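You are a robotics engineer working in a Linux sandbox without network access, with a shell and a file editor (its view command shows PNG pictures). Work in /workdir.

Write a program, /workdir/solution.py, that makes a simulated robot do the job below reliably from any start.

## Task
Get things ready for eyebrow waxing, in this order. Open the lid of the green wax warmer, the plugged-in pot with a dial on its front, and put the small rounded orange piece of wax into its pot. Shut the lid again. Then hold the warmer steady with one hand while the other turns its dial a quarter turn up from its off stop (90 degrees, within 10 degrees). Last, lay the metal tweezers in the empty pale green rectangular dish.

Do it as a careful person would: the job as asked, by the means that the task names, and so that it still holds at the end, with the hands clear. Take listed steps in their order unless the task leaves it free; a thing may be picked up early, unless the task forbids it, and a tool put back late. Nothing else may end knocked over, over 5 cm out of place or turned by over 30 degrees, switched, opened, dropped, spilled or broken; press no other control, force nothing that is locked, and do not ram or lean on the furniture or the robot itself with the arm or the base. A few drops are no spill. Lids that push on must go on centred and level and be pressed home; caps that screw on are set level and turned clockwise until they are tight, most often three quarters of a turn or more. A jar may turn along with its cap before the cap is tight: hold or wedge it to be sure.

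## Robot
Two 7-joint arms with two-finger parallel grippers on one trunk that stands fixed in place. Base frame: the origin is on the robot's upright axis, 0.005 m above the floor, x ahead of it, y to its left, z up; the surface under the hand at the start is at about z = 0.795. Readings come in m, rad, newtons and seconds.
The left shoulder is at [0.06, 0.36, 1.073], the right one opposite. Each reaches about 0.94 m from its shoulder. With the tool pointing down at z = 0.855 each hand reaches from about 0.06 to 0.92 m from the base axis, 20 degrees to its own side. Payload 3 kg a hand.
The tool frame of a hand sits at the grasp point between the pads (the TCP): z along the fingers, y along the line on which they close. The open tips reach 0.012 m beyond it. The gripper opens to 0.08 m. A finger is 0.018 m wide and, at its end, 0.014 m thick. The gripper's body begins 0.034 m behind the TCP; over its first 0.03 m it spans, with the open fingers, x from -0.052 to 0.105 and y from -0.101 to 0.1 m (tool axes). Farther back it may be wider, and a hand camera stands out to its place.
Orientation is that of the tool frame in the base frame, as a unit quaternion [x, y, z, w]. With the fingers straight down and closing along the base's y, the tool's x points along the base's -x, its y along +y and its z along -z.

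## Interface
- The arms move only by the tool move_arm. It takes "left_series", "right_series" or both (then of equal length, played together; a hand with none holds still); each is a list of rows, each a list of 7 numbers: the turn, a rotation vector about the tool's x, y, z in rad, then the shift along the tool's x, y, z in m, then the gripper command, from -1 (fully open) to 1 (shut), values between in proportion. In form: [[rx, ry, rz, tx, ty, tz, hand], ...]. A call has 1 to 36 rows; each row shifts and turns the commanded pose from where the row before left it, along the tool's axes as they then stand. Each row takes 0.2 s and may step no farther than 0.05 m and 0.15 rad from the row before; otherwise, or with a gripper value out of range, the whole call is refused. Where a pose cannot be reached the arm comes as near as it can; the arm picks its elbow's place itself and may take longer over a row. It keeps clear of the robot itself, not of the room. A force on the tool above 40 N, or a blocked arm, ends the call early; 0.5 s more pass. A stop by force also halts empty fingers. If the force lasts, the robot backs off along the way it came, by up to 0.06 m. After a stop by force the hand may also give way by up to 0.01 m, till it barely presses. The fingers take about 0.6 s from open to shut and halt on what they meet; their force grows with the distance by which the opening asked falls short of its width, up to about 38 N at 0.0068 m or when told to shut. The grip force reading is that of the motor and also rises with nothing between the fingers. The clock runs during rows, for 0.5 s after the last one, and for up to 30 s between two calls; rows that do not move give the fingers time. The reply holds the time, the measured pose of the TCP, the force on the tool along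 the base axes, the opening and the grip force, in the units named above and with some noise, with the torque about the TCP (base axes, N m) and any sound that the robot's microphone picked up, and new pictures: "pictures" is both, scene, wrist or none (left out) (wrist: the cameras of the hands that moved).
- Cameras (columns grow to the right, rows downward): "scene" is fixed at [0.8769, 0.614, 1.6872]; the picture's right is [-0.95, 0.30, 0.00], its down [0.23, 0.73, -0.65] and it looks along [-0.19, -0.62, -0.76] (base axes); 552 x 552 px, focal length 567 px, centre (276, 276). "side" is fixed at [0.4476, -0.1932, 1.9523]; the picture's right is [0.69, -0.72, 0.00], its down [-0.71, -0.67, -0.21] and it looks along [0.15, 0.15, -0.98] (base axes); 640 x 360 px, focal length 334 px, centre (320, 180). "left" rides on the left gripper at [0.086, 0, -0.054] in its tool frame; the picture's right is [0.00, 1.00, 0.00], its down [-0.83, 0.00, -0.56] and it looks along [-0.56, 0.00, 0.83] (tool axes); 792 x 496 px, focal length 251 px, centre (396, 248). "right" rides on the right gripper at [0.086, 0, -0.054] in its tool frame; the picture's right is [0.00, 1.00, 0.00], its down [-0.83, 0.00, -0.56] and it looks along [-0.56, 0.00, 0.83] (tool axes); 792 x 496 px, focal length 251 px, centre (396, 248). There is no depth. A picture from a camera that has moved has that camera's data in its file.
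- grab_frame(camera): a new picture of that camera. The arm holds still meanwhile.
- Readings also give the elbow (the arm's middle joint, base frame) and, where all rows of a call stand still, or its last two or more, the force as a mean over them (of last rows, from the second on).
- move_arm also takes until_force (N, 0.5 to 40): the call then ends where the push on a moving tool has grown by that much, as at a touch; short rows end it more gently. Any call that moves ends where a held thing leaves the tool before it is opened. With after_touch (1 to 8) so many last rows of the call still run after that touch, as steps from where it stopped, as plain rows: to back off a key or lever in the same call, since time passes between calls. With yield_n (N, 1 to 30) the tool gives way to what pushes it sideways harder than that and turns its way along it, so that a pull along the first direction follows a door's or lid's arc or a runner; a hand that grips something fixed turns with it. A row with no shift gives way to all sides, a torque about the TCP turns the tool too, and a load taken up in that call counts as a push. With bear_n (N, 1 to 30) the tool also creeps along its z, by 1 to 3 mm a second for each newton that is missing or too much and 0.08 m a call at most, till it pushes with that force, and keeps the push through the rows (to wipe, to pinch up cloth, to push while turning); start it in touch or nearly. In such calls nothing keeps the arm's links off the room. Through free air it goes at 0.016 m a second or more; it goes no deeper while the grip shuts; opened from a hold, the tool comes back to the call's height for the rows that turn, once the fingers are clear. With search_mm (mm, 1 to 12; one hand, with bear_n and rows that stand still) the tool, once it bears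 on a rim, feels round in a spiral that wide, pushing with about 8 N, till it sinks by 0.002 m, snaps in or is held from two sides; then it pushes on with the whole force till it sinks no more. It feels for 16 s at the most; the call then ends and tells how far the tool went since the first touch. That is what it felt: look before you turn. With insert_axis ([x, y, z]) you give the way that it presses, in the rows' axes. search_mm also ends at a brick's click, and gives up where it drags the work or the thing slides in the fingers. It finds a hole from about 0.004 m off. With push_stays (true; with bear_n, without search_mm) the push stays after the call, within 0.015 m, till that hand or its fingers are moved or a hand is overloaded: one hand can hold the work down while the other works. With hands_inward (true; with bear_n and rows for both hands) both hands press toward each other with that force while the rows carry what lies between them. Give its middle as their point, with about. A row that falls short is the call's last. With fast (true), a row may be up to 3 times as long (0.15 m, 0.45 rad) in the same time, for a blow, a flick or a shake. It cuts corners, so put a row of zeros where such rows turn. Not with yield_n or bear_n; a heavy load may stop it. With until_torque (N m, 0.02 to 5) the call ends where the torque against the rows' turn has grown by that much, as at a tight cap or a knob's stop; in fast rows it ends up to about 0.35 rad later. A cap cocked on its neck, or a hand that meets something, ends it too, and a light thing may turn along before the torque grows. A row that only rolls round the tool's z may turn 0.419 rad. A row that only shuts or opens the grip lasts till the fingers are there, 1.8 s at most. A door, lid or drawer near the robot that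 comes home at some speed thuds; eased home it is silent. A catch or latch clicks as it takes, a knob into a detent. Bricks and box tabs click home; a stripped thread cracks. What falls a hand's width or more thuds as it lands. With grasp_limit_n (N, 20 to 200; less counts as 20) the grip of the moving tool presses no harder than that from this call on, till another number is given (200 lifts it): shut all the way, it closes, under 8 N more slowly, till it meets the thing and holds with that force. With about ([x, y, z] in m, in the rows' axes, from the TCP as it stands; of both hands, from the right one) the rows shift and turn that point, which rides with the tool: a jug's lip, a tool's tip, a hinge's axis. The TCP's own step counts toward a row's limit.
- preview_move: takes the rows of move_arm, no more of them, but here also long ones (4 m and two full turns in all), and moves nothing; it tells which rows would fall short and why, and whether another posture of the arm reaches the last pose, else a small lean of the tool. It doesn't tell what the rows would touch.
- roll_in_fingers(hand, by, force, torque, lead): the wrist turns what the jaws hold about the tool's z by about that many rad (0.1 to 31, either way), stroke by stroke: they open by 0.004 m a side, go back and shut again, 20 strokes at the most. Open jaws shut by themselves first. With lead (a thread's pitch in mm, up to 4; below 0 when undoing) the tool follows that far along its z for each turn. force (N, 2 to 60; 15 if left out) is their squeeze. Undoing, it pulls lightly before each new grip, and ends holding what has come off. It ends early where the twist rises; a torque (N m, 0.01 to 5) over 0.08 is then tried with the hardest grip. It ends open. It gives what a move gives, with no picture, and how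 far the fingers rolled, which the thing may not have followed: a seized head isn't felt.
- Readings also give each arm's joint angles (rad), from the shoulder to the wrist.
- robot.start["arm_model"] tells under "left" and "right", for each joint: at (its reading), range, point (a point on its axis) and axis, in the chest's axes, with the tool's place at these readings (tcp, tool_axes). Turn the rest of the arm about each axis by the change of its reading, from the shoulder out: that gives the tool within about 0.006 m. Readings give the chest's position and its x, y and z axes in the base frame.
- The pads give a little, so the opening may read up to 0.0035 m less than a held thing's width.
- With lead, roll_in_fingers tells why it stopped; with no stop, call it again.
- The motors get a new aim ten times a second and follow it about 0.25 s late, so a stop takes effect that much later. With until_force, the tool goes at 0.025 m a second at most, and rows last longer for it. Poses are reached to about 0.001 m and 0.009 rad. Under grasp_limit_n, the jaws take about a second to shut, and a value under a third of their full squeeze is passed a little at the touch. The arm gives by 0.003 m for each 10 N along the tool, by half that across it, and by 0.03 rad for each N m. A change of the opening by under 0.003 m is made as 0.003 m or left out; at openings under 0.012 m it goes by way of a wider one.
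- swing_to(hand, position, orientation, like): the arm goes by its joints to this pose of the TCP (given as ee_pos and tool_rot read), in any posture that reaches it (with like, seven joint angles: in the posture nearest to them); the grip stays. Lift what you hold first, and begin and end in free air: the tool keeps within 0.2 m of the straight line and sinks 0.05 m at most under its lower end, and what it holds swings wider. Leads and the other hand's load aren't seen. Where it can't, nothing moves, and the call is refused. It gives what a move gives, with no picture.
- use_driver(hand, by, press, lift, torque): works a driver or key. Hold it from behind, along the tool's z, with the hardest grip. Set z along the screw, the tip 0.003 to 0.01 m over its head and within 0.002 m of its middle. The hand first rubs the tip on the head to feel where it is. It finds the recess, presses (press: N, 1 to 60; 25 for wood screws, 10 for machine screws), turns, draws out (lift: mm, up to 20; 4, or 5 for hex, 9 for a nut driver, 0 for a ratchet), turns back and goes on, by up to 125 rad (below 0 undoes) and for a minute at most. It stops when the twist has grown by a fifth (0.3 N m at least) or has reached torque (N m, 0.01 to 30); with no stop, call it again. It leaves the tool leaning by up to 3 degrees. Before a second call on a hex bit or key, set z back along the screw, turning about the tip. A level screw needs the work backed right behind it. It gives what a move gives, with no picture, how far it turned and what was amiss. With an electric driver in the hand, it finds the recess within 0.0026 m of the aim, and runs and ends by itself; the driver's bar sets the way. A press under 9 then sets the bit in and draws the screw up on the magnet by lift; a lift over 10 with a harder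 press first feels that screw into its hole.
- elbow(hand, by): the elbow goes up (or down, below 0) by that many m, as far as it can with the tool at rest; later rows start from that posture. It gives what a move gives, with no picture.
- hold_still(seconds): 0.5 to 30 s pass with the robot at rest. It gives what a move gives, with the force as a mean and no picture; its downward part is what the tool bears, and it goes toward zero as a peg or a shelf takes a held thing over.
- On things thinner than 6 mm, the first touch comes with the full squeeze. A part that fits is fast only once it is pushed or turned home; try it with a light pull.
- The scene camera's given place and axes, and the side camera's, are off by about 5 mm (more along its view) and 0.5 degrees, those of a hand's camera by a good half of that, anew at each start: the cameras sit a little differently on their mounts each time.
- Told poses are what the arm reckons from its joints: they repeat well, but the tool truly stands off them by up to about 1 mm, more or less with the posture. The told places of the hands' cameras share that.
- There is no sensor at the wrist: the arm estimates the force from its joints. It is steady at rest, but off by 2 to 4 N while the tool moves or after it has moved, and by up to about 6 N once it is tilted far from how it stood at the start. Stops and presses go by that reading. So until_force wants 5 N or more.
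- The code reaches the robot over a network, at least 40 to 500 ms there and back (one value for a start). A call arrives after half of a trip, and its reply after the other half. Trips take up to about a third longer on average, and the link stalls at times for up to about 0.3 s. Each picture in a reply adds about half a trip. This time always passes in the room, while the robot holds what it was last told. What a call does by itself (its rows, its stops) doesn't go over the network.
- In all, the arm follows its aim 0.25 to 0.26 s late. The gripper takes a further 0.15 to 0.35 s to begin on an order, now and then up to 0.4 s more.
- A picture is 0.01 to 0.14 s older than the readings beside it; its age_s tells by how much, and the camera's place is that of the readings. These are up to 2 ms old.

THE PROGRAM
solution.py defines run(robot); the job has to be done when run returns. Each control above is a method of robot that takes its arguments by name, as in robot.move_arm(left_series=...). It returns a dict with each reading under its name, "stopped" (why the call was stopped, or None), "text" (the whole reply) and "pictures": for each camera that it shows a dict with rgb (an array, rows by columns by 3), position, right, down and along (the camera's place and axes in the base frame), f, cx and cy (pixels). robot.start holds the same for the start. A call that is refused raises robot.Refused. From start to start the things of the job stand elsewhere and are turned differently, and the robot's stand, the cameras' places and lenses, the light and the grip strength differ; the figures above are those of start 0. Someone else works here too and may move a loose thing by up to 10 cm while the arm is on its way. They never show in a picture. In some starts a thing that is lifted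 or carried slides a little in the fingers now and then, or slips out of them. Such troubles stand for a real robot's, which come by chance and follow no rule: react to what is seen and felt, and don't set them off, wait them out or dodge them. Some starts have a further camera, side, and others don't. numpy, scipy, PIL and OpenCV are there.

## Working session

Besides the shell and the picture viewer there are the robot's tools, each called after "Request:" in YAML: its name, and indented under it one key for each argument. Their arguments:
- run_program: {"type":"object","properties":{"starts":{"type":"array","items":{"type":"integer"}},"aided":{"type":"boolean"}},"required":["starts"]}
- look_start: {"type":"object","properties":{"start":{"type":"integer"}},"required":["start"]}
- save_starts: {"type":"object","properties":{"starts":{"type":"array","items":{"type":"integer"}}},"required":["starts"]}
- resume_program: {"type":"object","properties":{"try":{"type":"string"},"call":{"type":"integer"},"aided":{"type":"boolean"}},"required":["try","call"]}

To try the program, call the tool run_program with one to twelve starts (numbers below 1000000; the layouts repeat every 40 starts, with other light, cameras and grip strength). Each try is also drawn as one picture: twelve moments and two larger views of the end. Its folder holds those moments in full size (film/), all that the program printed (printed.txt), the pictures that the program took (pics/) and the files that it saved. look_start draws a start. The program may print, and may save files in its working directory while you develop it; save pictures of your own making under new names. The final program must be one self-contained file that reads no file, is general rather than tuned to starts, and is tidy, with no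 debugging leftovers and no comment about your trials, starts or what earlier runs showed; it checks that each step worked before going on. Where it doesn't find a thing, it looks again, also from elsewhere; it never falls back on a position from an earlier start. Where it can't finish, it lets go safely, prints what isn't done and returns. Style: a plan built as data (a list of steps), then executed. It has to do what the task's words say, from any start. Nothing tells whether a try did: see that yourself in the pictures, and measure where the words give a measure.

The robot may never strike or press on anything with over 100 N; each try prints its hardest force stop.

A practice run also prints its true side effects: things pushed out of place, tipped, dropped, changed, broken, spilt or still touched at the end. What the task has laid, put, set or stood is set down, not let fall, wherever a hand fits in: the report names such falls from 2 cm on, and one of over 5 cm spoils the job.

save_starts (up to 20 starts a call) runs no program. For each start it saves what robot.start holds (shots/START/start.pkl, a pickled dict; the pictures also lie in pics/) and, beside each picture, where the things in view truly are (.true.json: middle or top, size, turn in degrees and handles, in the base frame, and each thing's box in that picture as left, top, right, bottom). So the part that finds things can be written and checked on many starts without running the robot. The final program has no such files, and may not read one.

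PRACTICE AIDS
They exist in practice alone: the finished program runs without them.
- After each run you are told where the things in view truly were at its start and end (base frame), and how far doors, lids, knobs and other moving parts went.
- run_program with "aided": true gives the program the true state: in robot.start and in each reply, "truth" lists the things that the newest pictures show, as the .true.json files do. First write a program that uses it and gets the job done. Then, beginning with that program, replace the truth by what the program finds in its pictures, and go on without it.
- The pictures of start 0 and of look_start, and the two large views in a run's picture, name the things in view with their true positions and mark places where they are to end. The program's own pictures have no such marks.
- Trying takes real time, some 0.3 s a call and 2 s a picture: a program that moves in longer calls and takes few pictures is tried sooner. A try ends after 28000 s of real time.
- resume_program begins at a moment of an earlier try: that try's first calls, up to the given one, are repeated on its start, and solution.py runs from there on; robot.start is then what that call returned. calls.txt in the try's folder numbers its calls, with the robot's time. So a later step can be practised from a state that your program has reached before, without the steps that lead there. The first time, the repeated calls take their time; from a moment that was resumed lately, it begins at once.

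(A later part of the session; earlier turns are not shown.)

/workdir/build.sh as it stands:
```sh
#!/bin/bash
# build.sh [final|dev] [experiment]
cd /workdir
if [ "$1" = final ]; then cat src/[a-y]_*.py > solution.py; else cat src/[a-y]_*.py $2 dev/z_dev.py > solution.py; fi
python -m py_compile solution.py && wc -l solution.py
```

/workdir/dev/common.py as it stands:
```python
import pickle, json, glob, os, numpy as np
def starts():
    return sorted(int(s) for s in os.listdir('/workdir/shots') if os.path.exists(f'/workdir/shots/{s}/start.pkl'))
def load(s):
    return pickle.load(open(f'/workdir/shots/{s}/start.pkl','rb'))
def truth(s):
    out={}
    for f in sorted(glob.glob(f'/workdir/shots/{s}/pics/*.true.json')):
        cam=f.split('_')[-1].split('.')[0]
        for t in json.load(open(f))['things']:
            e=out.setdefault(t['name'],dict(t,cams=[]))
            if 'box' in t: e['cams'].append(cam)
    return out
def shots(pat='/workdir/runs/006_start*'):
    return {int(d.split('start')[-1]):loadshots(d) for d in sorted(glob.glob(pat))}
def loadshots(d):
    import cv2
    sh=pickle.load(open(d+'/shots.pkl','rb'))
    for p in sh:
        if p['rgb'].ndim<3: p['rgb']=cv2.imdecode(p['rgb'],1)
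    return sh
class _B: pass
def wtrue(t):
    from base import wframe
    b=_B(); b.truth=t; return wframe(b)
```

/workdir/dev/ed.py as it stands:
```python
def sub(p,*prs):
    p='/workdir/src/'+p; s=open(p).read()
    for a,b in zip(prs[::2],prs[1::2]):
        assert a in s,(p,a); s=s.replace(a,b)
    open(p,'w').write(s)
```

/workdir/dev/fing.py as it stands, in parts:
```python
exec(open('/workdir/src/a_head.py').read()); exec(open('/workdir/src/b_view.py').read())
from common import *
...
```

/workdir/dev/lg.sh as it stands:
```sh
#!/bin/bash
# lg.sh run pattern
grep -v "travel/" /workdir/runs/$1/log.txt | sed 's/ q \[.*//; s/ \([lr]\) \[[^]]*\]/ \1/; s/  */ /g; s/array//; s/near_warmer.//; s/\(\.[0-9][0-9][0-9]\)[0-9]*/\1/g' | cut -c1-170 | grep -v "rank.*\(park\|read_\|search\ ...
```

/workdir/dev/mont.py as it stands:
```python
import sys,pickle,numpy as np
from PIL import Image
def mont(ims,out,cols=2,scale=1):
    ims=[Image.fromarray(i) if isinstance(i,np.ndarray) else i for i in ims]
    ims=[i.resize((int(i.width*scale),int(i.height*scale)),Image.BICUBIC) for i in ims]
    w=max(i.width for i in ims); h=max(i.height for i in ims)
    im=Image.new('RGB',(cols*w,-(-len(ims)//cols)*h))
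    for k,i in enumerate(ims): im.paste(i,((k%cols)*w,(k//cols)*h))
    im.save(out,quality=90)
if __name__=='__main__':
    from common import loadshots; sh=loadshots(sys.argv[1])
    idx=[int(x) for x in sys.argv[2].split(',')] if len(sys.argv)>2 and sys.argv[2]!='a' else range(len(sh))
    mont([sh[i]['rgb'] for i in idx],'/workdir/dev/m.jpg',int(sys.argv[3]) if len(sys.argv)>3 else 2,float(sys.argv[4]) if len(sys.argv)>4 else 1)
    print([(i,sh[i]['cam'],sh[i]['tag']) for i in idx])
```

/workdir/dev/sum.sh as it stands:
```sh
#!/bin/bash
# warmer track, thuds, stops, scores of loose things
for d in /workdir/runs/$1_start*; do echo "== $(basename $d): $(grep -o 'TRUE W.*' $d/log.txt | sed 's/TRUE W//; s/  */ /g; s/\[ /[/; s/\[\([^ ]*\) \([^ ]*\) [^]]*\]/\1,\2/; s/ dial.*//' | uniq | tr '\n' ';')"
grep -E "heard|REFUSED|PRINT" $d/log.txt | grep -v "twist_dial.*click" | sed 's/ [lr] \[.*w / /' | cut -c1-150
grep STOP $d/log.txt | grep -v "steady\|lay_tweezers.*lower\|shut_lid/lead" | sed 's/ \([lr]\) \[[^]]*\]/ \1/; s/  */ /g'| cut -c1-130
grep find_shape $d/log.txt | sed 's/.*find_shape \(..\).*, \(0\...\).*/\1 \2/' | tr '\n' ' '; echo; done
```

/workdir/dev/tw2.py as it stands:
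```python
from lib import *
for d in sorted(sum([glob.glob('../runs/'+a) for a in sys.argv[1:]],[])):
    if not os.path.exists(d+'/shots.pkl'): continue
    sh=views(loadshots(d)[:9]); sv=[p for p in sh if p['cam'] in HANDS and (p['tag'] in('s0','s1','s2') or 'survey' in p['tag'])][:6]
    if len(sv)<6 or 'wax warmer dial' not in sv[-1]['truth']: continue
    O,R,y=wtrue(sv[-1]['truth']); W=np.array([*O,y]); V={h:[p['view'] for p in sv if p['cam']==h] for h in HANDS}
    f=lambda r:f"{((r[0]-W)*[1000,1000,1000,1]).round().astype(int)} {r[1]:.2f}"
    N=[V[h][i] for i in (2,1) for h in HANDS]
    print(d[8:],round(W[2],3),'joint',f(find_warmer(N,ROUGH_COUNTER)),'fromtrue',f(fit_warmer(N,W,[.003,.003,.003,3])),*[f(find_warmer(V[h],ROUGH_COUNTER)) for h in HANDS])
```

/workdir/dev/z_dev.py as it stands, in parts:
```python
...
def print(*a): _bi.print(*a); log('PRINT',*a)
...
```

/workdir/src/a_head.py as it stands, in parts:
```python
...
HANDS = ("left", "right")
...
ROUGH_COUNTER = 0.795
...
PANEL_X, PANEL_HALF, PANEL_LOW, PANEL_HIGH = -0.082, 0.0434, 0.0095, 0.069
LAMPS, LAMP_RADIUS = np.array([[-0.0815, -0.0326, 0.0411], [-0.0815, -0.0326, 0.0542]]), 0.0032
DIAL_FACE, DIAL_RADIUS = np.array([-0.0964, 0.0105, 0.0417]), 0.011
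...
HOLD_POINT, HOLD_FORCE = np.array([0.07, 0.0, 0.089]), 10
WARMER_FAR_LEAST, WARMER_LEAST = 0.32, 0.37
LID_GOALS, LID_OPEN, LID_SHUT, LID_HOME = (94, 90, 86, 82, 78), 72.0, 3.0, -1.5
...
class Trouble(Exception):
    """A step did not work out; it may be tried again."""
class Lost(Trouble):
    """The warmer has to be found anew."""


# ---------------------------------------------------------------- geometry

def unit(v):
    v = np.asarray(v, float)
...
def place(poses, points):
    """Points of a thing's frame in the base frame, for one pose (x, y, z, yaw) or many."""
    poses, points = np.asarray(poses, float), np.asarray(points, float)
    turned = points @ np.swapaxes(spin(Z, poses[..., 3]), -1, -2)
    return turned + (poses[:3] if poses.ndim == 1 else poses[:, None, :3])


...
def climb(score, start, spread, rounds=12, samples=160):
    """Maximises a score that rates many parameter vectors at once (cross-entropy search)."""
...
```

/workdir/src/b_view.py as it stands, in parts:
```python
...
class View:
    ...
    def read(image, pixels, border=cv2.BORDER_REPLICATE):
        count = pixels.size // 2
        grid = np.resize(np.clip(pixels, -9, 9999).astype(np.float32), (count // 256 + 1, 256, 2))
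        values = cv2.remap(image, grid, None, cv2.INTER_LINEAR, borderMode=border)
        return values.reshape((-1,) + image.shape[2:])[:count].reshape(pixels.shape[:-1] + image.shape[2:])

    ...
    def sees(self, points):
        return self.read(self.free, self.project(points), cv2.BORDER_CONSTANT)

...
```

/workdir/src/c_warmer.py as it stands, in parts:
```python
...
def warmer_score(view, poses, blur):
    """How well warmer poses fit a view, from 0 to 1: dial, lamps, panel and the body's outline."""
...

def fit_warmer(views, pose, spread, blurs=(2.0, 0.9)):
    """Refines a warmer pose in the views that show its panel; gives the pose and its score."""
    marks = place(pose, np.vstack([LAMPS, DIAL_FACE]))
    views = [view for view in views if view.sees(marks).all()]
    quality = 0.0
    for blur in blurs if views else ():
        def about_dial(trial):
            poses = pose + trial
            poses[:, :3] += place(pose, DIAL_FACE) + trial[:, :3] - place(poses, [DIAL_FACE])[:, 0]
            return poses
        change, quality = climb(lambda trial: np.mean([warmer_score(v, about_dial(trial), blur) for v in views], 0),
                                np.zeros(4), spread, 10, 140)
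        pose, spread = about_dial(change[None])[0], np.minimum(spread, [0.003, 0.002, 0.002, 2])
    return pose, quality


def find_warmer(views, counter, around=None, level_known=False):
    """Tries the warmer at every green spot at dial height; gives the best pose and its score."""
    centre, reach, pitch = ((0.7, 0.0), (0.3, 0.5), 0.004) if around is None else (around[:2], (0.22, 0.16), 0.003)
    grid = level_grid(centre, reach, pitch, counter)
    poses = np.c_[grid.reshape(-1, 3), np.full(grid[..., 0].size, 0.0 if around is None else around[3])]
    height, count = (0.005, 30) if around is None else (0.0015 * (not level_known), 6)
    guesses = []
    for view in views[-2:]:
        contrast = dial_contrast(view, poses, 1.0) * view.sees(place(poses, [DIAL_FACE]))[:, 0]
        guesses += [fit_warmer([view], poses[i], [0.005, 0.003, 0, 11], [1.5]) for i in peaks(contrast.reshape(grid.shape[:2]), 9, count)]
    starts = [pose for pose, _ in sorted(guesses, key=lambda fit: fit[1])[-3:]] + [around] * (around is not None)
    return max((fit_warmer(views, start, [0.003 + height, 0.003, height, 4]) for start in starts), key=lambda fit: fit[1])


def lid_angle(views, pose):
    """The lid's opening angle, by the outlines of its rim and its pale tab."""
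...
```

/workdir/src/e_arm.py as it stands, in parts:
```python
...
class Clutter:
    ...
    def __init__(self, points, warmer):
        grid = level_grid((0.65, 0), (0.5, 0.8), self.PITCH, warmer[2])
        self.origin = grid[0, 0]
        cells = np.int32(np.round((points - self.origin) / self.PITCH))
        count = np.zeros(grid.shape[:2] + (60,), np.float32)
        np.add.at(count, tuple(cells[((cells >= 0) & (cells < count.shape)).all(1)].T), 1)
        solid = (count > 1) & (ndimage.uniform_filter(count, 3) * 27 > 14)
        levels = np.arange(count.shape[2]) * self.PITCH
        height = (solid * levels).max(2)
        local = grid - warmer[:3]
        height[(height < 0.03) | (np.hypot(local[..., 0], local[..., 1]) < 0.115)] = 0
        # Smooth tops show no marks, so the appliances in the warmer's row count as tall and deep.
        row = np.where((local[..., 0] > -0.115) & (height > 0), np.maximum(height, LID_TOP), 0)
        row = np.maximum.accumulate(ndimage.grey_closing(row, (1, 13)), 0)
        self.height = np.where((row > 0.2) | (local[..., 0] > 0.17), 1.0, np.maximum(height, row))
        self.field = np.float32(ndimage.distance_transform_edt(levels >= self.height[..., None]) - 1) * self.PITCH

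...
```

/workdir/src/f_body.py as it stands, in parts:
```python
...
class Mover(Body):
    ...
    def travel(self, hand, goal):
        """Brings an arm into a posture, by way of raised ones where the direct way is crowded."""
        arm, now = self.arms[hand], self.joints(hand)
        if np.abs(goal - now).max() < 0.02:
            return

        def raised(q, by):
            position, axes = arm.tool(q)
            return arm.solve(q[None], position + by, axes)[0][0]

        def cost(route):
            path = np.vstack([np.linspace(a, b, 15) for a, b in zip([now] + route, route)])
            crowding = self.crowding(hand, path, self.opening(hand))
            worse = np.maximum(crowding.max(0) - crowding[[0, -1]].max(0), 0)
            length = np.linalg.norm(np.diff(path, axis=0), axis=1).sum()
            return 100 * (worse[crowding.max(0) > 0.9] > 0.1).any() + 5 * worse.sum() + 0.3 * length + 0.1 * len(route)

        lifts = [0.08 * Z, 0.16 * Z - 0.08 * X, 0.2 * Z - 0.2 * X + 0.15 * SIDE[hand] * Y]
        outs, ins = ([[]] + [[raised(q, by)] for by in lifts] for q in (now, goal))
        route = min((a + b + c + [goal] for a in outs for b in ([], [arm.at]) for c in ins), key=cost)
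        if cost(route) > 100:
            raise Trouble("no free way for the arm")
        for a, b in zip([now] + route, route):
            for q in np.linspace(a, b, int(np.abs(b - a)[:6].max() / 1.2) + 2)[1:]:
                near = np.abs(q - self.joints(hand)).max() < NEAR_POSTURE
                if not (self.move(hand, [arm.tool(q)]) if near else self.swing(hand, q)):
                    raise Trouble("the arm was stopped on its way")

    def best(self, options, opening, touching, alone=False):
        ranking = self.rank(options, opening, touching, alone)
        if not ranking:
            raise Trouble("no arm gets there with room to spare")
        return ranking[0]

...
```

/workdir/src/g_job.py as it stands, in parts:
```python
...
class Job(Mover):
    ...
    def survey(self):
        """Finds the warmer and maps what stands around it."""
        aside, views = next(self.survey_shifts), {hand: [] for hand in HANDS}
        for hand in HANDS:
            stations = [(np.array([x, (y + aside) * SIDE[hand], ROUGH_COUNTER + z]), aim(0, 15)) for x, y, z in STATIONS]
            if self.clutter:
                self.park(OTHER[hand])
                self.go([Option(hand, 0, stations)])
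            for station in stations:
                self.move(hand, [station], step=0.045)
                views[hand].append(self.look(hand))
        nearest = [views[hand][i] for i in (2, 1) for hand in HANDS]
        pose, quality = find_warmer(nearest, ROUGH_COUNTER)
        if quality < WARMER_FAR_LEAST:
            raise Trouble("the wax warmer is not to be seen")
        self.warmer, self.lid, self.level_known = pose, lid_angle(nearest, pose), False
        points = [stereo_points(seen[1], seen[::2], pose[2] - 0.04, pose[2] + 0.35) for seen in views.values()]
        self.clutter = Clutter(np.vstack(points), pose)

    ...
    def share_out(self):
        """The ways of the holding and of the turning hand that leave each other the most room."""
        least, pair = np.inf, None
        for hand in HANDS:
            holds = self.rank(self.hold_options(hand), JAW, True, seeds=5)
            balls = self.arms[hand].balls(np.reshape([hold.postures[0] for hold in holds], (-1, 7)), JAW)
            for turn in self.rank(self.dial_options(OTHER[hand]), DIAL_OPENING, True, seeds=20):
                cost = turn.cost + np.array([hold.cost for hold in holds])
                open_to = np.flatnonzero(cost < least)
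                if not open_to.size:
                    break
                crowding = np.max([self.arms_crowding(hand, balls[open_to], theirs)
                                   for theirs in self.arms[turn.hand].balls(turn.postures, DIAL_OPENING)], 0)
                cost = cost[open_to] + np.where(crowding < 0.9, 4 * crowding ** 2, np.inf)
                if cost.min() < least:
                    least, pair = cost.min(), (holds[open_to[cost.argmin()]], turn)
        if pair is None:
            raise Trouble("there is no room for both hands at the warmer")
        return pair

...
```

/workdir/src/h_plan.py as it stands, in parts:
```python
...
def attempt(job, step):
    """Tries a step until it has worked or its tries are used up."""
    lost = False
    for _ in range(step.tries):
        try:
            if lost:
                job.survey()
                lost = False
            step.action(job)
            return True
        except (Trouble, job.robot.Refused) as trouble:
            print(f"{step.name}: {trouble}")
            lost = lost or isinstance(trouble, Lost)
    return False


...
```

```bash
cd /workdir/dev; cat > /tmp/p.py <<'E'
from ed import sub
s=open('/workdir/src/c_warmer.py').read()
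a=s.index('def fit_warmer'); b=s.index('def find_warmer')
s=s[:a]+'''def fit_warmer(views, pose, spread, blurs=(2.0, 0.9)):
    """Refines a warmer pose in the views that show its panel; gives the pose and its score."""
    def varied(changes):
        """Turns the warmer about its dial and raises it along the line of sight."""
        poses, dial = pose + changes, place(pose, DIAL_FACE)
        sight = views[0].position - dial
        poses[:, :3] += dial + changes[:, :3] @ [X, Y, sight / sight[2]] - place(poses, [DIAL_FACE])[:, 0]
        return poses

    def score(changes):
        return np.mean([warmer_score(view, varied(changes), blur) for view in views], 0)

    views, quality = [view for view in views if view.sees(place(pose, [*LAMPS, DIAL_FACE])).all()], 0.0
    for blur in blurs if views else ():
        change, quality = climb(score, np.zeros(4), spread, 10, 140)
        pose, spread = varied(change[None])[0], np.minimum(spread, [0.002, 0.002, 0.003, 2])
    return pose, quality


'''+s[b:]
open('/workdir/src/c_warmer.py','w').write(s)
sub('c_warmer.py','(0.005, 30) if around is None else (0.0015 *','(0.008, 30) if around is None else (0.003 *','[0.003 + height, 0.003, height, 4]','[0.003, 0.003, height, 4]')
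sub('g_job.py','''        nearest = [views[hand][i] for i in (2, 1) for hand in HANDS]
        pose, quality = find_warmer(nearest, ROUGH_COUNTER)
        if quality < WARMER_FAR_LEAST:
            raise Trouble("the wax warmer is not to be seen")
        self.warmer, self.lid, self.level_known = pose, lid_angle(nearest, pose), False
''','''        pose, quality = max((find_warmer(seen, ROUGH_COUNTER) for seen in views.values()), key=lambda fit: fit[1])
        if quality < WARMER_LEAST:
            raise Trouble("the wax warmer is not to be seen")
        self.warmer, self.lid, self.level_known = pose, lid_angle(sum(views.values(), []), pose), False
''')
sub('a_head.py','WARMER_FAR_LEAST, WARMER_LEAST = 0.32, 0.37','WARMER_LEAST = 0.36')
sub('e_arm.py','''        height[(height < 0.03) | (np.hypot(local[..., 0], local[..., 1]) < 0.115)] = 0
''','''        own = (np.linalg.norm(local, axis=2) < 0.115) | (np.linalg.norm(grid - place(warmer, PANEL_X * X), axis=2) < 0.065)
        height[own | (height < 0.03)] = 0
''','''        row = np.maximum.accumulate(ndimage.grey_closing(row, (1, 13)), 0)
''','''        row = np.maximum.accumulate(ndimage.grey_closing(row, (1, 13)), 0) * ~own
''')
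sub('h_plan.py','''    for _ in range(step.tries):''','''    for number in range(step.tries):''',
'''            lost = lost or isinstance(trouble, Lost)''','''            lost = lost or isinstance(trouble, Lost) or (isinstance(trouble, Cramped) and number > 0)''')
sub('a_head.py','''    """The warmer has to be found anew."""
''','''    """The warmer has to be found anew."""


class Cramped(Trouble):
    """The map of the counter leaves an arm no room; if that lasts, the map is made anew."""
''')
sub('f_body.py','Trouble("no free way','Cramped("no free way','Trouble("no arm gets','Cramped("no arm gets')
sub('g_job.py','Trouble("there is no room','Cramped("there is no room')
E
PYTHONPATH=. python /tmp/p.py; sed -i "s/'joint',f(find_warmer(N,ROUGH_COUNTER)),'fromtrue',f(fit_warmer(N,W,\[.003,.003,.003,3\])),//" tw2.py; python tw2.py '006*' > /tmp/a.txt & python tw2.py '015*' '011*' 014_start3; wait; cat /tmp/a.txt; cd ..; ./build.sh dev
```

```text
011_start0 0.795 [ 0 -4  3  0] 0.60 [ 0 -2 -2  0] 0.51
011_start11 0.793 [-2  3 -2  1] 0.48 [8 1 3 2] 0.38
011_start12 0.793 [-2  0  3  0] 0.53 [12  2  1  3] 0.41
014_start3 0.806 [-215  542   21   73] 0.41 [13  6 -1  3] 0.39
015_start1 0.795 [-2  1  0  0] 0.47 [16  5 -3  4] 0.44
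015_start18 0.797 [11 -3  3 -3] 0.39 [ 5  4 -6  1] 0.57
015_start32 0.796 [0 3 3 0] 0.55 [ 0  3 -2  1] 0.55
015_start38 0.809 [-2  0 -3  0] 0.48 [12  4  1  3] 0.37
006_start16 0.795 [-4  1  3  0] 0.49 [-2  2  0  1] 0.47
006_start18 0.797 [-1  1  3  0] 0.50 [2 0 0 0] 0.55
006_start22 0.803 [-2 -2  3  0] 0.53 [-4 -3  1  0] 0.57
006_start3 0.806 [ 7 -4 -4 -3] 0.38 [-2  1  2  1] 0.54
006_start32 0.796 [-1  2  3  0] 0.52 [-4  2  2  0] 0.55
006_start33 0.797 [-3  5 -1  1] 0.55 [0 2 0 1] 0.59
006_start5 0.79 [-1  4  0  1] 0.46 [-3  3  2  1] 0.53
006_start6 0.798 [1 0 4 0] 0.55 [-2 -1 -1  0] 0.58
1280 solution.py
```

```bash
cd /workdir/dev; python - <<'E'
from ed import sub
sub('c_warmer.py','[0.005, 0.003, 0, 11], [1.5])','[0.006, 0.003, height, 9], [2.0])',
'''    starts = [pose for pose, _ in sorted(guesses, key=lambda fit: fit[1])[-3:]] + [around] * (around is not None)
''','''    starts = [pose + [x, 0, 0, 0] for pose, _ in sorted(guesses, key=lambda fit: fit[1])[-count // 5:] for x in (-0.011, 0, 0.011)]
    starts += [around] * (around is not None)
''','[0.003, 0.003, height, 4]','[0.004, 0.003, height, 4]')
E
python tw2.py '006*' > /tmp/a.txt & python tw2.py '015*' '011*' 014_start3; wait; cat /tmp/a.txt; cd ..; ./build.sh dev
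```

```text
011_start0 0.795 [ 0 -4  3  0] 0.60 [ 0 -2 -2  0] 0.51
011_start11 0.793 [-2  3 -2  1] 0.48 [15  2  6  0] 0.38
011_start12 0.793 [-2  0  4  0] 0.53 [14  4 -2  4] 0.41
014_start3 0.806 [11 -7 -1 -4] 0.40 [-1  0  1  0] 0.52
015_start1 0.795 [-2  1  1  1] 0.47 [15  5 -3  4] 0.44
015_start18 0.797 [10 -3  4 -3] 0.39 [ 5  5 -5  1] 0.57
015_start32 0.796 [0 3 4 0] 0.55 [-1  1  0  0] 0.56
015_start38 0.809 [-2  0 -3  0] 0.48 [-35 679 -37  12] 0.37
006_start16 0.795 [-3  1  2  0] 0.49 [-4  1  2  1] 0.48
006_start18 0.797 [0 0 2 0] 0.50 [2 0 0 0] 0.55
006_start22 0.803 [-3 -1  4  0] 0.53 [-4 -3  1  0] 0.57
006_start3 0.806 [ 2 -2 -1 -3] 0.40 [-2  1  2  1] 0.54
006_start32 0.796 [-1  2  3  0] 0.52 [-5  1  3  0] 0.55
006_start33 0.797 [-2  4 -1  1] 0.55 [-1  2  1  1] 0.60
006_start5 0.79 [-2  5  1  1] 0.46 [-3  3  2  1] 0.53
006_start6 0.798 [1 0 4 0] 0.55 [-2 -1  0  0] 0.58
1281 solution.py
```

```bash
cd /workdir/dev; python - <<'E'
from ed import sub
sub('c_warmer.py','[0.006, 0.003, height, 9], [2.0])','[0.005, 0.003, 0, 9], [1.5])','blurs=(2.0, 0.9)','blurs=(1.1, 0.9)','[-count // 5:]','[-3:]')
E
python tw2.py '006*' > /tmp/a.txt & python tw2.py '015*' '011*' 014_start3; wait; cat /tmp/a.txt
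cat > tw3.py <<'E'
from lib import *
E=[]
for d in sorted(sum([glob.glob('../runs/'+a) for a in sys.argv[1:]],[])):
    sh=views(loadshots(d)); rng=np.random.default_rng(0); o=[]
    for i,p in enumerate(sh):
        if 'see_warmer' not in p['tag']: continue
        O,R,y=wtrue(p['truth']); W=np.array([*O,y]); g=W+rng.uniform(-1,1,4)*[.05,.05,.006,12]
        r=find_warmer([p['view']],g[2],g); e=(r[0]-W)*[1000,1000,1000,1]; E.append([*e,r[1]])
        if np.abs(e).max()>3.5 or r[1]<.45: print(d[8:],i,p['tag'][:30],e,round(r[1],2))
print(len(E),np.median(E,0),np.std(E,0))
E
python tw3.py '014*' > /tmp/a.txt & python tw3.py '015*' '013*'; wait; cat /tmp/a.txt
```

```text
011_start0 0.795 [ 0 -4  3  0] 0.60 [ 0 -2 -2  0] 0.51
011_start11 0.793 [-2  3 -2  1] 0.48 [ 3 -1  4  0] 0.48
011_start12 0.793 [-2  1  4  0] 0.53 [ 2 -2 -1  1] 0.57
014_start3 0.806 [-2 -1  3  0] 0.52 [-2 -1  2  0] 0.52
015_start1 0.795 [-2  1  1  1] 0.48 [ 0  1 -1  1] 0.59
015_start18 0.797 [ 2 -1  0  0] 0.49 [ 3  2 -1  0] 0.58
015_start32 0.796 [0 3 4 0] 0.55 [-1  1  0  0] 0.56
015_start38 0.809 [-2  0 -3  0] 0.48 [-2  2  1  1] 0.46
006_start16 0.795 [-4  1  3  0] 0.49 [-4  0  2  0] 0.48
006_start18 0.797 [0 0 2 0] 0.50 [2 0 0 0] 0.55
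006_start22 0.803 [-3 -1  4  0] 0.53 [-4 -3  1  0] 0.57
006_start3 0.806 [-2 -2  4  0] 0.52 [-2  1  2  1] 0.54
006_start32 0.796 [-1  2  3  0] 0.52 [-4  1  3  0] 0.55
006_start33 0.797 [-2  4 -2  1] 0.55 [-1  2  0  1] 0.60
006_start5 0.79 [-1  4  1  0] 0.46 [-3  3  2  1] 0.53
006_start6 0.798 [2 0 3 0] 0.55 [-2 -1 -1  0] 0.58
61 [ 0.03 -0.19 -0.15  0.29  0.61] [0.68 1.16 0.79 0.37 0.04]
46 [-0.02  0.11  0.07  0.07  0.59] [0.72 1.17 0.7  0.45 0.03]
```

```bash
cd /workdir; ./build.sh dev
```

```text
1281 solution.py
```

Request:
run_program:
  starts: [38,44,45,46,49,54]
  aided: true

```text
start 38: the program ran to its end; ended at 295 s after 141 calls; force stops 0; side effects: none; picture: runs/016_start38/film.png
truly, at the start (base frame, m): wax warmer lid middle [0.853, -0.12, 0.935], turned to 14.1 degrees (shut 0.0, open 100.0); wax block middle [0.562, -0.031, 0.818], turned -177.0 degrees; wax warmer middle [0.846, -0.119, 0.858], turned -97.0 degrees; wax warmer dial middle [0.762, -0.099, 0.85], turned to 0.0 degrees (shut 0.0, open 140.0); tweezers middle [0.46, -0.136, 0.812], turned 92.0 degrees; wax dish middle [0.361, -0.377, 0.818], turned 94.0 degrees; dabber dish middle [0.61, -0.221, 0.899], slid to -0.0 (shut 0.0, open 0.004); makeup mirror head middle [0.84, -0.36, 1.041], turned to 0.0 degrees (shut 0.0, open 40.0); gel pot lid middle [0.597, -0.33, 0.836], turned -97.0 degrees; polish remover dabber middle [0.61, -0.221, 0.851], turned -97.0 degrees; first false fingernail middle [0.589, -0.398, 0.829], turned -97.0 degrees; second false fingernail middle [0.587, -0.414, 0.829], turned -97.0 degrees; third false fingernail middle [0.585, -0.43, 0.829], turned -97.0 degrees; gel polish pot middle [0.597, -0.33, 0.82], turned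 -97.0 degrees; fourth false fingernail middle [0.583, -0.446, 0.829], turned -97.0 degrees; fifth false fingernail middle [0.581, -0.461, 0.829], turned -97.0 degrees
truly, at the end (base frame, m): wax warmer lid middle [0.85, -0.119, 0.918], turned to -0.0 degrees (shut 0.0, open 100.0); wax block middle [43.891, 12.309, -99.982], turned 176.0 degrees; wax warmer middle [0.848, -0.119, 0.858], turned -97.0 degrees; wax warmer dial middle [0.764, -0.099, 0.85], turned to 90.3 degrees (shut 0.0, open 140.0); tweezers middle [0.361, -0.382, 0.816], turned -177.0 degrees; wax dish middle [0.362, -0.377, 0.818], turned 94.0 degrees; fifth false fingernail middle [0.581, -0.461, 0.829], turned -97.0 degrees; fourth false fingernail middle [0.583, -0.446, 0.829], turned -97.0 degrees; third false fingernail middle [0.585, -0.43, 0.829], turned -97.0 degrees; second false fingernail middle [0.587, -0.414, 0.829], turned -97.0 degrees; first false fingernail middle [0.589, -0.398, 0.829], turned -97.0 degrees; press-on nail stand middle [0.585, -0.43, 0.818], turned -97.0 degrees; gel pot lid middle [0.597, -0.33, 0.836], turned -97.0 degrees; dabber dish middle [0.61, -0.221, 0.899], slid to -0.0 (shut 0.0, open 0.004); fifth false fingernail middle [0.631, -0.468, 0.829], turned -97.0 degrees; fourth false fingernail middle [0.633, -0.452, 0.829], turned -97.0 degrees
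truly, parts that move: wax warmer lid turns from 0 (shut) to 100 (open) degrees: 14.1 at the start, -0 to 92.9 on the way, -0 at the end; wax warmer dial turns from 0 (shut) to 140 (open) degrees: 0 at the start, 0 to 90.3 on the way, 90.3 at the end; dabber dish slides from 0 (shut) to 4 (open) mm: -0 at the start, -0 to -0 on the way, -0 at the end; makeup mirror head turns from 0 (shut) to 40 (open) degrees: 0 at the start, 0 to 0 on the way, 0 at the end; mirror light button slides from 0 (shut) to 2 (open) mm: -0 at the start, -0 to -0 on the way, -0 at the end; roller set switch turns from -11 (shut) to 11 (open) degrees: -11 at the start, -11 to -11 on the way, -11 at the end; roller set lid turns from 0 (shut) to 92 (open) degrees: -0 at the start, -0 to -0 on the way, -0 at the end; nail care drawer slides from 0 (shut) to 425 (open) mm: 0 at the start, 0 to 0 on the way, 0 at the end
Done.

start 44: the program ran to its end; ended at 307 s after 142 calls; force stops 0; side effects: none; picture: runs/016_start44/film.png
truly, at the start (base frame, m): wax warmer lid middle [0.859, -0.013, 0.9], turned to -0.0 degrees (shut 0.0, open 100.0); wax block middle [0.367, 0.198, 0.801], turned 159.0 degrees; wax warmer middle [0.857, -0.013, 0.841], turned -87.0 degrees; wax warmer dial middle [0.77, -0.007, 0.833], turned to 0.0 degrees (shut 0.0, open 140.0); tweezers middle [0.401, 0.101, 0.795], turned -174.0 degrees; wax dish middle [0.487, -0.158, 0.801], turned -112.0 degrees; dabber dish middle [0.642, -0.154, 0.882], slid to -0.0 (shut 0.0, open 0.004); hot roller middle [0.647, 0.201, 0.823], turned -87.0 degrees; hot roller middle [0.642, 0.28, 0.823], turned -87.0 degrees; hot roller middle [0.691, 0.243, 0.823], turned -87.0 degrees; hot roller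 middle [0.687, 0.323, 0.823], turned -87.0 degrees; roller set lid middle [0.844, 0.277, 0.882], turned to -0.0 degrees (shut 0.0, open 92.0); spare toothbrush head middle [0.603, 0.4, 0.83], turned -87.0 degrees; makeup mirror head middle [0.893, -0.251, 1.024], turned to 0.0 degrees (shut 0.0, open 40.0); polish remover dabber middle [0.642, -0.154, 0.833], turned -87.0 degrees; spare toothbrush head middle [0.602, 0.43, 0.83], turned -87.0 degrees
truly, at the end (base frame, m): wax warmer lid middle [0.856, -0.013, 0.9], turned to -0.0 degrees (shut 0.0, open 100.0); wax block middle [41.096, 19.688, -99.999], turned 169.0 degrees; wax warmer middle [0.853, -0.013, 0.841], turned -86.0 degrees; wax warmer dial middle [0.767, -0.008, 0.833], turned to 89.5 degrees (shut 0.0, open 140.0); tweezers middle [0.485, -0.16, 0.799], turned 158.0 degrees; wax dish middle [0.487, -0.158, 0.801], turned -112.0 degrees; spare toothbrush head middle [0.602, 0.43, 0.83], turned -87.0 degrees; spare toothbrush head middle [0.603, 0.4, 0.83], turned -87.0 degrees
truly, parts that move: wax warmer lid turns from 0 (shut) to 100 (open) degrees: -0 at the start, -0 to 88.7 on the way, -0 at the end; wax warmer dial turns from 0 (shut) to 140 (open) degrees: 0 at the start, 0 to 89.7 on the way, 89.5 at the end; dabber dish slides from 0 (shut) to 4 (open) mm: -0 at the start, -0 to -0 on the way, -0 at the end; roller set lid turns from 0 (shut) to 92 (open) degrees: -0 at the start, -0 to -0 on the way, -0 at the end; makeup mirror head turns from 0 (shut) to 40 (open) degrees: 0 at the start, 0 to 0 on the way, 0 at the end; mirror light button slides from 0 (shut) to 2 (open) mm: -0 at the start, -0 to -0 on the way, -0 at the end; roller set switch turns from -11 (shut) to 11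 (open) degrees: -11 at the start, -11 to -11 on the way, -11 at the end; nail care drawer slides from 0 (shut) to 425 (open) mm: 0 at the start, 0 to 0 on the way, 0 at the end
Done.

start 45: the program ran to its end; ended at 334 s after 144 calls; force stops 0; side effects: none; picture: runs/016_start45/film.png
truly, at the start (base frame, m): wax warmer lid middle [0.859, -0.067, 0.917], turned to 7.9 degrees (shut 0.0, open 100.0); wax block middle [0.494, 0.184, 0.808], turned 126.0 degrees; wax warmer middle [0.854, -0.066, 0.848], turned -96.0 degrees; wax warmer dial middle [0.77, -0.046, 0.84], turned to 0.0 degrees (shut 0.0, open 140.0); tweezers middle [0.622, -0.09, 0.802], turned 169.0 degrees; wax dish middle [0.44, -0.233, 0.808], turned -5.0 degrees; dabber dish middle [0.63, -0.186, 0.889], slid to -0.0 (shut 0.0, open 0.004); gel pot lid middle [0.618, -0.295, 0.826], turned -96.0 degrees; polish remover dabber middle [0.63, -0.186, 0.841], turned -96.0 degrees; makeup mirror head middle [0.862, -0.32, 1.031], turned to 0.0 degrees (shut 0.0, open 40.0); first false fingernail middle [0.611, -0.363, 0.819], turned -96.0 degrees; second false fingernail middle [0.61, -0.379, 0.819], turned -96.0 degrees; third false fingernail middle [0.608, -0.395, 0.819], turned -96.0 degrees; gel polish pot middle [0.618, -0.295, 0.81], turned -96.0 degrees; fourth false fingernail middle [0.607, -0.411, 0.819], turned -96.0 degrees; fifth false fingernail middle [0.605, -0.426, 0.819], turned -96.0 degrees
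truly, at the end (base frame, m): wax warmer lid middle [0.86, -0.069, 0.908], turned to -0.0 degrees (shut 0.0, open 100.0); wax block middle [43.658, 13.185, -99.992], turned 119.0 degrees; wax warmer middle [0.857, -0.068, 0.848], turned -95.0 degrees; wax warmer dial middle [0.772, -0.051, 0.84], turned to 90.7 degrees (shut 0.0, open 140.0); tweezers middle [0.44, -0.232, 0.806], turned 84.0 degrees; wax dish middle [0.44, -0.232, 0.808], turned -5.0 degrees; fifth false fingernail middle [0.605, -0.426, 0.819], turned -96.0 degrees; fourth false fingernail middle [0.607, -0.411, 0.819], turned -96.0 degrees; third false fingernail middle [0.608, -0.395, 0.819], turned -96.0 degrees; second false fingernail middle [0.61, -0.379, 0.819], turned -96.0 degrees; first false fingernail middle [0.611, -0.363, 0.819], turned -96.0 degrees; press-on nail stand middle [0.608, -0.395, 0.808], turned -96.0 degrees
truly, parts that move: wax warmer lid turns from 0 (shut) to 100 (open) degrees: 7.9 at the start, -0 to 92.2 on the way, -0 at the end; wax warmer dial turns from 0 (shut) to 140 (open) degrees: 0 at the start, 0 to 90.7 on the way, 90.7 at the end; dabber dish slides from 0 (shut) to 4 (open) mm: -0 at the start, -0 to -0 on the way, -0 at the end; makeup mirror head turns from 0 (shut) to 40 (open) degrees: 0 at the start, 0 to 0 on the way, 0 at the end; mirror light button slides from 0 (shut) to 2 (open) mm: -0 at the start, -0 to -0 on the way, -0 at the end; roller set switch turns from -11 (shut) to 11 (open) degrees: -11 at the start, -11 to -11 on the way, -11 at the end; roller set lid turns from 0 (shut) to 92 (open) degrees: -0 at the start, -0 to -0 on the way, -0 at the end; nail care drawer slides from 0 (shut) to 425 (open) mm: 0 at the start, 0 to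 0 on the way, 0 at the end
Done.

start 46: the program ran to its end; ended at 327 s after 146 calls; force stops 0; side effects: none; picture: runs/016_start46/film.png
truly, at the start (base frame, m): wax warmer lid middle [0.788, -0.129, 0.913], turned to -0.0 degrees (shut 0.0, open 100.0); wax block middle [0.349, 0.134, 0.813], turned -154.0 degrees; wax warmer middle [0.785, -0.128, 0.853], turned -96.0 degrees; wax warmer dial middle [0.701, -0.109, 0.845], turned to 0.0 degrees (shut 0.0, open 140.0); tweezers middle [0.333, 0.042, 0.807], turned -140.0 degrees; wax dish middle [0.318, -0.473, 0.813], turned -94.0 degrees; makeup mirror head middle [0.782, -0.369, 1.036], turned to 0.0 degrees (shut 0.0, open 40.0); nail polish bottle middle [0.872, -0.411, 1.371], turned -93.0 degrees; nail polish bottle middle [0.873, -0.46, 1.371], turned -100.0 degrees; nail polish bottle middle [0.868, -0.507, 1.371], turned -99.0 degrees; nail polish bottle middle [0.861, -0.553, 1.371], turned -95.0 degrees; dabber dish middle [0.55, -0.233, 0.894], slid to -0.0 (shut 0.0, open 0.004); nail polish bottle middle [0.865, -0.599, 1.371], turned -93.0 degrees; polish remover dabber middle [0.55, -0.233, 0.846], turned -96.0 degrees; gel pot lid middle [0.538, -0.342, 0.831], turned -96.0 degrees; polish remover bottle middle [0.851, -0.654, 1.397], turned -99.0 degrees
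truly, at the end (base frame, m): wax warmer lid middle [0.793, -0.134, 0.913], turned to -0.0 degrees (shut 0.0, open 100.0); wax block middle [43.695, 12.758, -99.987], turned -159.0 degrees; wax warmer middle [0.79, -0.134, 0.853], turned -94.0 degrees; wax warmer dial middle [0.705, -0.119, 0.845], turned to 92.4 degrees (shut 0.0, open 140.0); tweezers middle [0.317, -0.473, 0.811], turned 175.0 degrees; wax dish middle [0.318, -0.473, 0.813], turned -94.0 degrees; fifth false fingernail middle [0.523, -0.473, 0.824], turned -96.0 degrees; fourth false fingernail middle [0.525, -0.458, 0.824], turned -96.0 degrees; third false fingernail middle [0.527, -0.442, 0.824], turned -96.0 degrees; second false fingernail middle [0.529, -0.426, 0.824], turned -96.0 degrees; first false fingernail middle [0.531, -0.41, 0.824], turned -96.0 degrees; dabber dish middle [0.55, -0.233, 0.894], slid to -0.0 (shut 0.0, open 0.004); press-on nail stand middle [0.527, -0.442, 0.813], turned -96.0 degrees; gel pot lid middle [0.538, -0.342, 0.831], turned -96.0 degrees; fifth false fingernail middle [0.573, -0.479, 0.824], turned -96.0 degrees; fourth false fingernail middle [0.575, -0.463, 0.824], turned -96.0 degrees
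truly, parts that move: wax warmer lid turns from 0 (shut) to 100 (open) degrees: -0 at the start, -0 to 91.6 on the way, -0 at the end; wax warmer dial turns from 0 (shut) to 140 (open) degrees: 0 at the start, 0 to 92.4 on the way, 92.4 at the end; makeup mirror head turns from 0 (shut) to 40 (open) degrees: 0 at the start, 0 to 0 on the way, 0 at the end; dabber dish slides from 0 (shut) to 4 (open) mm: -0 at the start, -0 to -0 on the way, -0 at the end; mirror light button slides from 0 (shut) to 2 (open) mm: -0 at the start, -0 to -0 on the way, -0 at the end; roller set switch turns from -11 (shut) to 11 (open) degrees: -11 at the start, -11 to -11 on the way, -11 at the end; roller set lid turns from 0 (shut) to 92 (open) degrees: -0 at the start, -0 to -0 on the way, -0 at the end; nail care drawer slides from 0 (shut) to 425 (open) mm: 0 at the start, 0 to 0 on the way, 0 at the end
Done.

start 49: the simulator could not run this start; take another

start 54: the program ran to its end; ended at 326 s after 142 calls; force stops 0; side effects: none; picture: runs/016_start54/film.png
truly, at the start (base frame, m): wax warmer lid middle [0.891, 0.004, 0.916], turned to 8.1 degrees (shut 0.0, open 100.0); wax block middle [0.403, 0.172, 0.807], turned 152.0 degrees; wax warmer middle [0.886, 0.004, 0.847], turned -92.0 degrees; wax warmer dial middle [0.801, 0.016, 0.839], turned to 0.0 degrees (shut 0.0, open 140.0); tweezers middle [0.59, 0.01, 0.801], turned -110.0 degrees; wax dish middle [0.455, -0.33, 0.807], turned -157.0 degrees; dabber dish middle [0.661, -0.12, 0.888], slid to -0.0 (shut 0.0, open 0.004); makeup mirror head middle [0.903, -0.237, 1.03], turned to 0.0 degrees (shut 0.0, open 40.0); gel pot lid middle [0.658, -0.23, 0.825], turned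 -92.0 degrees; polish remover dabber middle [0.661, -0.12, 0.839], turned -92.0 degrees; first false fingernail middle [0.656, -0.298, 0.817], turned -92.0 degrees; second false fingernail middle [0.656, -0.314, 0.817], turned -92.0 degrees; gel polish pot middle [0.658, -0.23, 0.809], turned -92.0 degrees; third false fingernail middle [0.655, -0.33, 0.817], turned -92.0 degrees; fourth false fingernail middle [0.655, -0.346, 0.817], turned -92.0 degrees; first false fingernail middle [0.706, -0.299, 0.817], turned -92.0 degrees
truly, at the end (base frame, m): wax warmer lid middle [0.89, 0.003, 0.91], turned to 2.7 degrees (shut 0.0, open 100.0); wax block middle [42.58, 16.403, -99.993], turned 140.0 degrees; wax warmer middle [0.887, 0.004, 0.847], turned -91.0 degrees; wax warmer dial middle [0.801, 0.015, 0.839], turned to 90.0 degrees (shut 0.0, open 140.0); tweezers middle [0.453, -0.331, 0.805], turned -69.0 degrees; wax dish middle [0.455, -0.33, 0.807], turned -157.0 degrees; fan timer dial middle [0.235, -0.701, 1.193], turned to 0.0 degrees (shut 0.0, open 270.0); spare toothbrush head middle [0.667, 0.435, 0.836], turned -92.0 degrees; spare toothbrush head middle [0.668, 0.465, 0.836], turned -92.0 degrees
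truly, parts that move: wax warmer lid turns from 0 (shut) to 100 (open) degrees: 8.1 at the start, -0 to 76.8 on the way, 2.7 at the end; wax warmer dial turns from 0 (shut) to 140 (open) degrees: 0 at the start, 0 to 90 on the way, 90 at the end; dabber dish slides from 0 (shut) to 4 (open) mm: -0 at the start, -0 to -0 on the way, -0 at the end; makeup mirror head turns from 0 (shut) to 40 (open) degrees: 0 at the start, 0 to 0 on the way, 0 at the end; mirror light button slides from 0 (shut) to 2 (open) mm: -0 at the start, -0 to -0 on the way, -0 at the end; roller set switch turns from -11 (shut) to 11 (open) degrees: -11 at the start, -11 to -11 on the way, -11 at the end; roller set lid turns from 0 (shut) to 92 (open) degrees: -0 at the start, -0 to -0 on the way, -0 at the end; fan timer dial turns from 0 (shut) to 270 (open) degrees: 0 at the start, 0 to 0 on the way, 0 at the end
Done.
```

```bash
cd /workdir; dev/sum.sh 016 | grep -v Done; for r in 016_start54 016_start46 016_start44; do dev/lg.sh $r "steady|turn_dial/move" | sed 's/turn_dial.//; s/STOP.*//'; done
```

```text
== 016_start38:  0.849,-0.12 lid 14.1; 0.85,-0.119 lid 92.9; 0.85,-0.119 lid -0.0; 0.851,-0.119 lid -0.0;
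wa 0.95 wa 0.95 wa 0.91 di 0.74 tw 0.77 tw 0.77 di 0.45 di 0.67 tw 0.65 
== 016_start44:  0.86,-0.013 lid -0.0; 0.861,-0.012 lid 88.7; 0.858,-0.015 lid 0.1; 0.858,-0.013 lid -0.0; 0.857,-0.013 lid -0.0;
wa 0.96 wa 0.96 wa 0.91 di 0.73 tw 0.82 tw 0.81 di 0.60 di 0.62 tw 0.81 
== 016_start45:  0.858,-0.066 lid 7.9; 0.859,-0.067 lid 92.2; 0.859,-0.068 lid -0.0; 0.86,-0.069 lid -0.0;
wa 0.96 wa 0.96 wa 0.93 di 0.71 tw 0.85 tw 0.71 di 0.57 di 0.59 tw 0.72 
== 016_start46:  0.788,-0.129 lid -0.0; 0.791,-0.128 lid 91.6; 0.791,-0.129 lid -0.0; 0.793,-0.133 lid -0.0; 0.794,-0.134 lid -0.0;
69 147.4 shut_lid/lead_lid/move 0.0297 heard: thud
wa 0.96 wa 0.94 wa 0.91 di 0.71 tw 0.90 tw 0.81 di 0.53 di 0.52 tw 0.83 
== 016_start54:  0.889,0.004 lid 8.1; 0.891,0.003 lid 76.6; 0.888,0.001 lid -0.0; 0.889,0.003 lid -0.0; 0.89,0.003 lid 2.7;
wa 0.97 wa 0.96 wa 0.88 di 0.74 tw 0.78 tw 0.72 di 0.60 di 0.61 tw 0.71 
81 202.2 steady/move r [-30.3 -30.8 117.7] F [-1.1 -0.8 -0.6] w 0.080 0.0 
82 204.7 steady r [-30.1 -30.7 116.7] F [-1.2 -1.5 10.4] w 0.080 0.1
83 206.1 steady/jaws/jaws r [-30.4 -30.6 118.5] F [-5. -0.1 13.6] w 0.071 6.6
84 208.7 steady r [-30.4 -30.5 118.8] F [-4.7 0.9 10.1] w 0.071 6.5
109 254.6 move r [-31.4 -30.2 155.1] F [-2. -0.6 -0.3] w 0.069
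83 209.0 steady/move l [ -0.4 41.7 116.7] F [-1.8 0.7 0.7] w 0.080 0.0 
84 211.4 steady l [ 1. 40.7 115.5] F [-0.4 -0.3 9.5] w 0.080 0.4
85 212.7 steady/jaws/jaws l [ 1.1 41.3 117.4] F [-0.3 1. 11.5] w 0.071 6.9
86 215.1 steady l [ 1. 41.2 117.6] F [ 0.6 0.3 10. ] w 0.070 6.0
112 259.9 move l [ -3.1 45.3 153.9] F [-1.8 0. -0.2] w 0.069
83 199.0 steady/move r [ 12.8 -42.5 120.3] F [-0.4 -0.2 0.4] w 0.079 0.0 
84 201.4 steady r [ 13.4 -42.5 119.8] F [ 0. -1.8 10.2] w 0.079 0.5
85 202.7 steady/jaws/jaws r [ 14.3 -43.1 121.5] F [ 1. -2.1 11.9] w 0.070 5.1
86 205.1 steady r [ 14.3 -43.1 121.5] F [ 0.2 -2.7 11. ] w 0.070 5.6
111 246.9 move r [ 10. -39.6 154.4] F [ 0.4 0.5 -1. ] w 0.068
```

```bash
cd /workdir/dev; python - <<'E'
from lib import *
ims=[]
for d in ('016_start38','016_start46','015_start18'):
    sh=loadshots('../runs/'+d); ims+=[sh[-2]['rgb'][:400,146:646],sh[-1]['rgb'][:400,146:646]]
mont(ims[::2]+ims[1::2],'m.jpg',3,.8)
E
```

```text
(no output)
```

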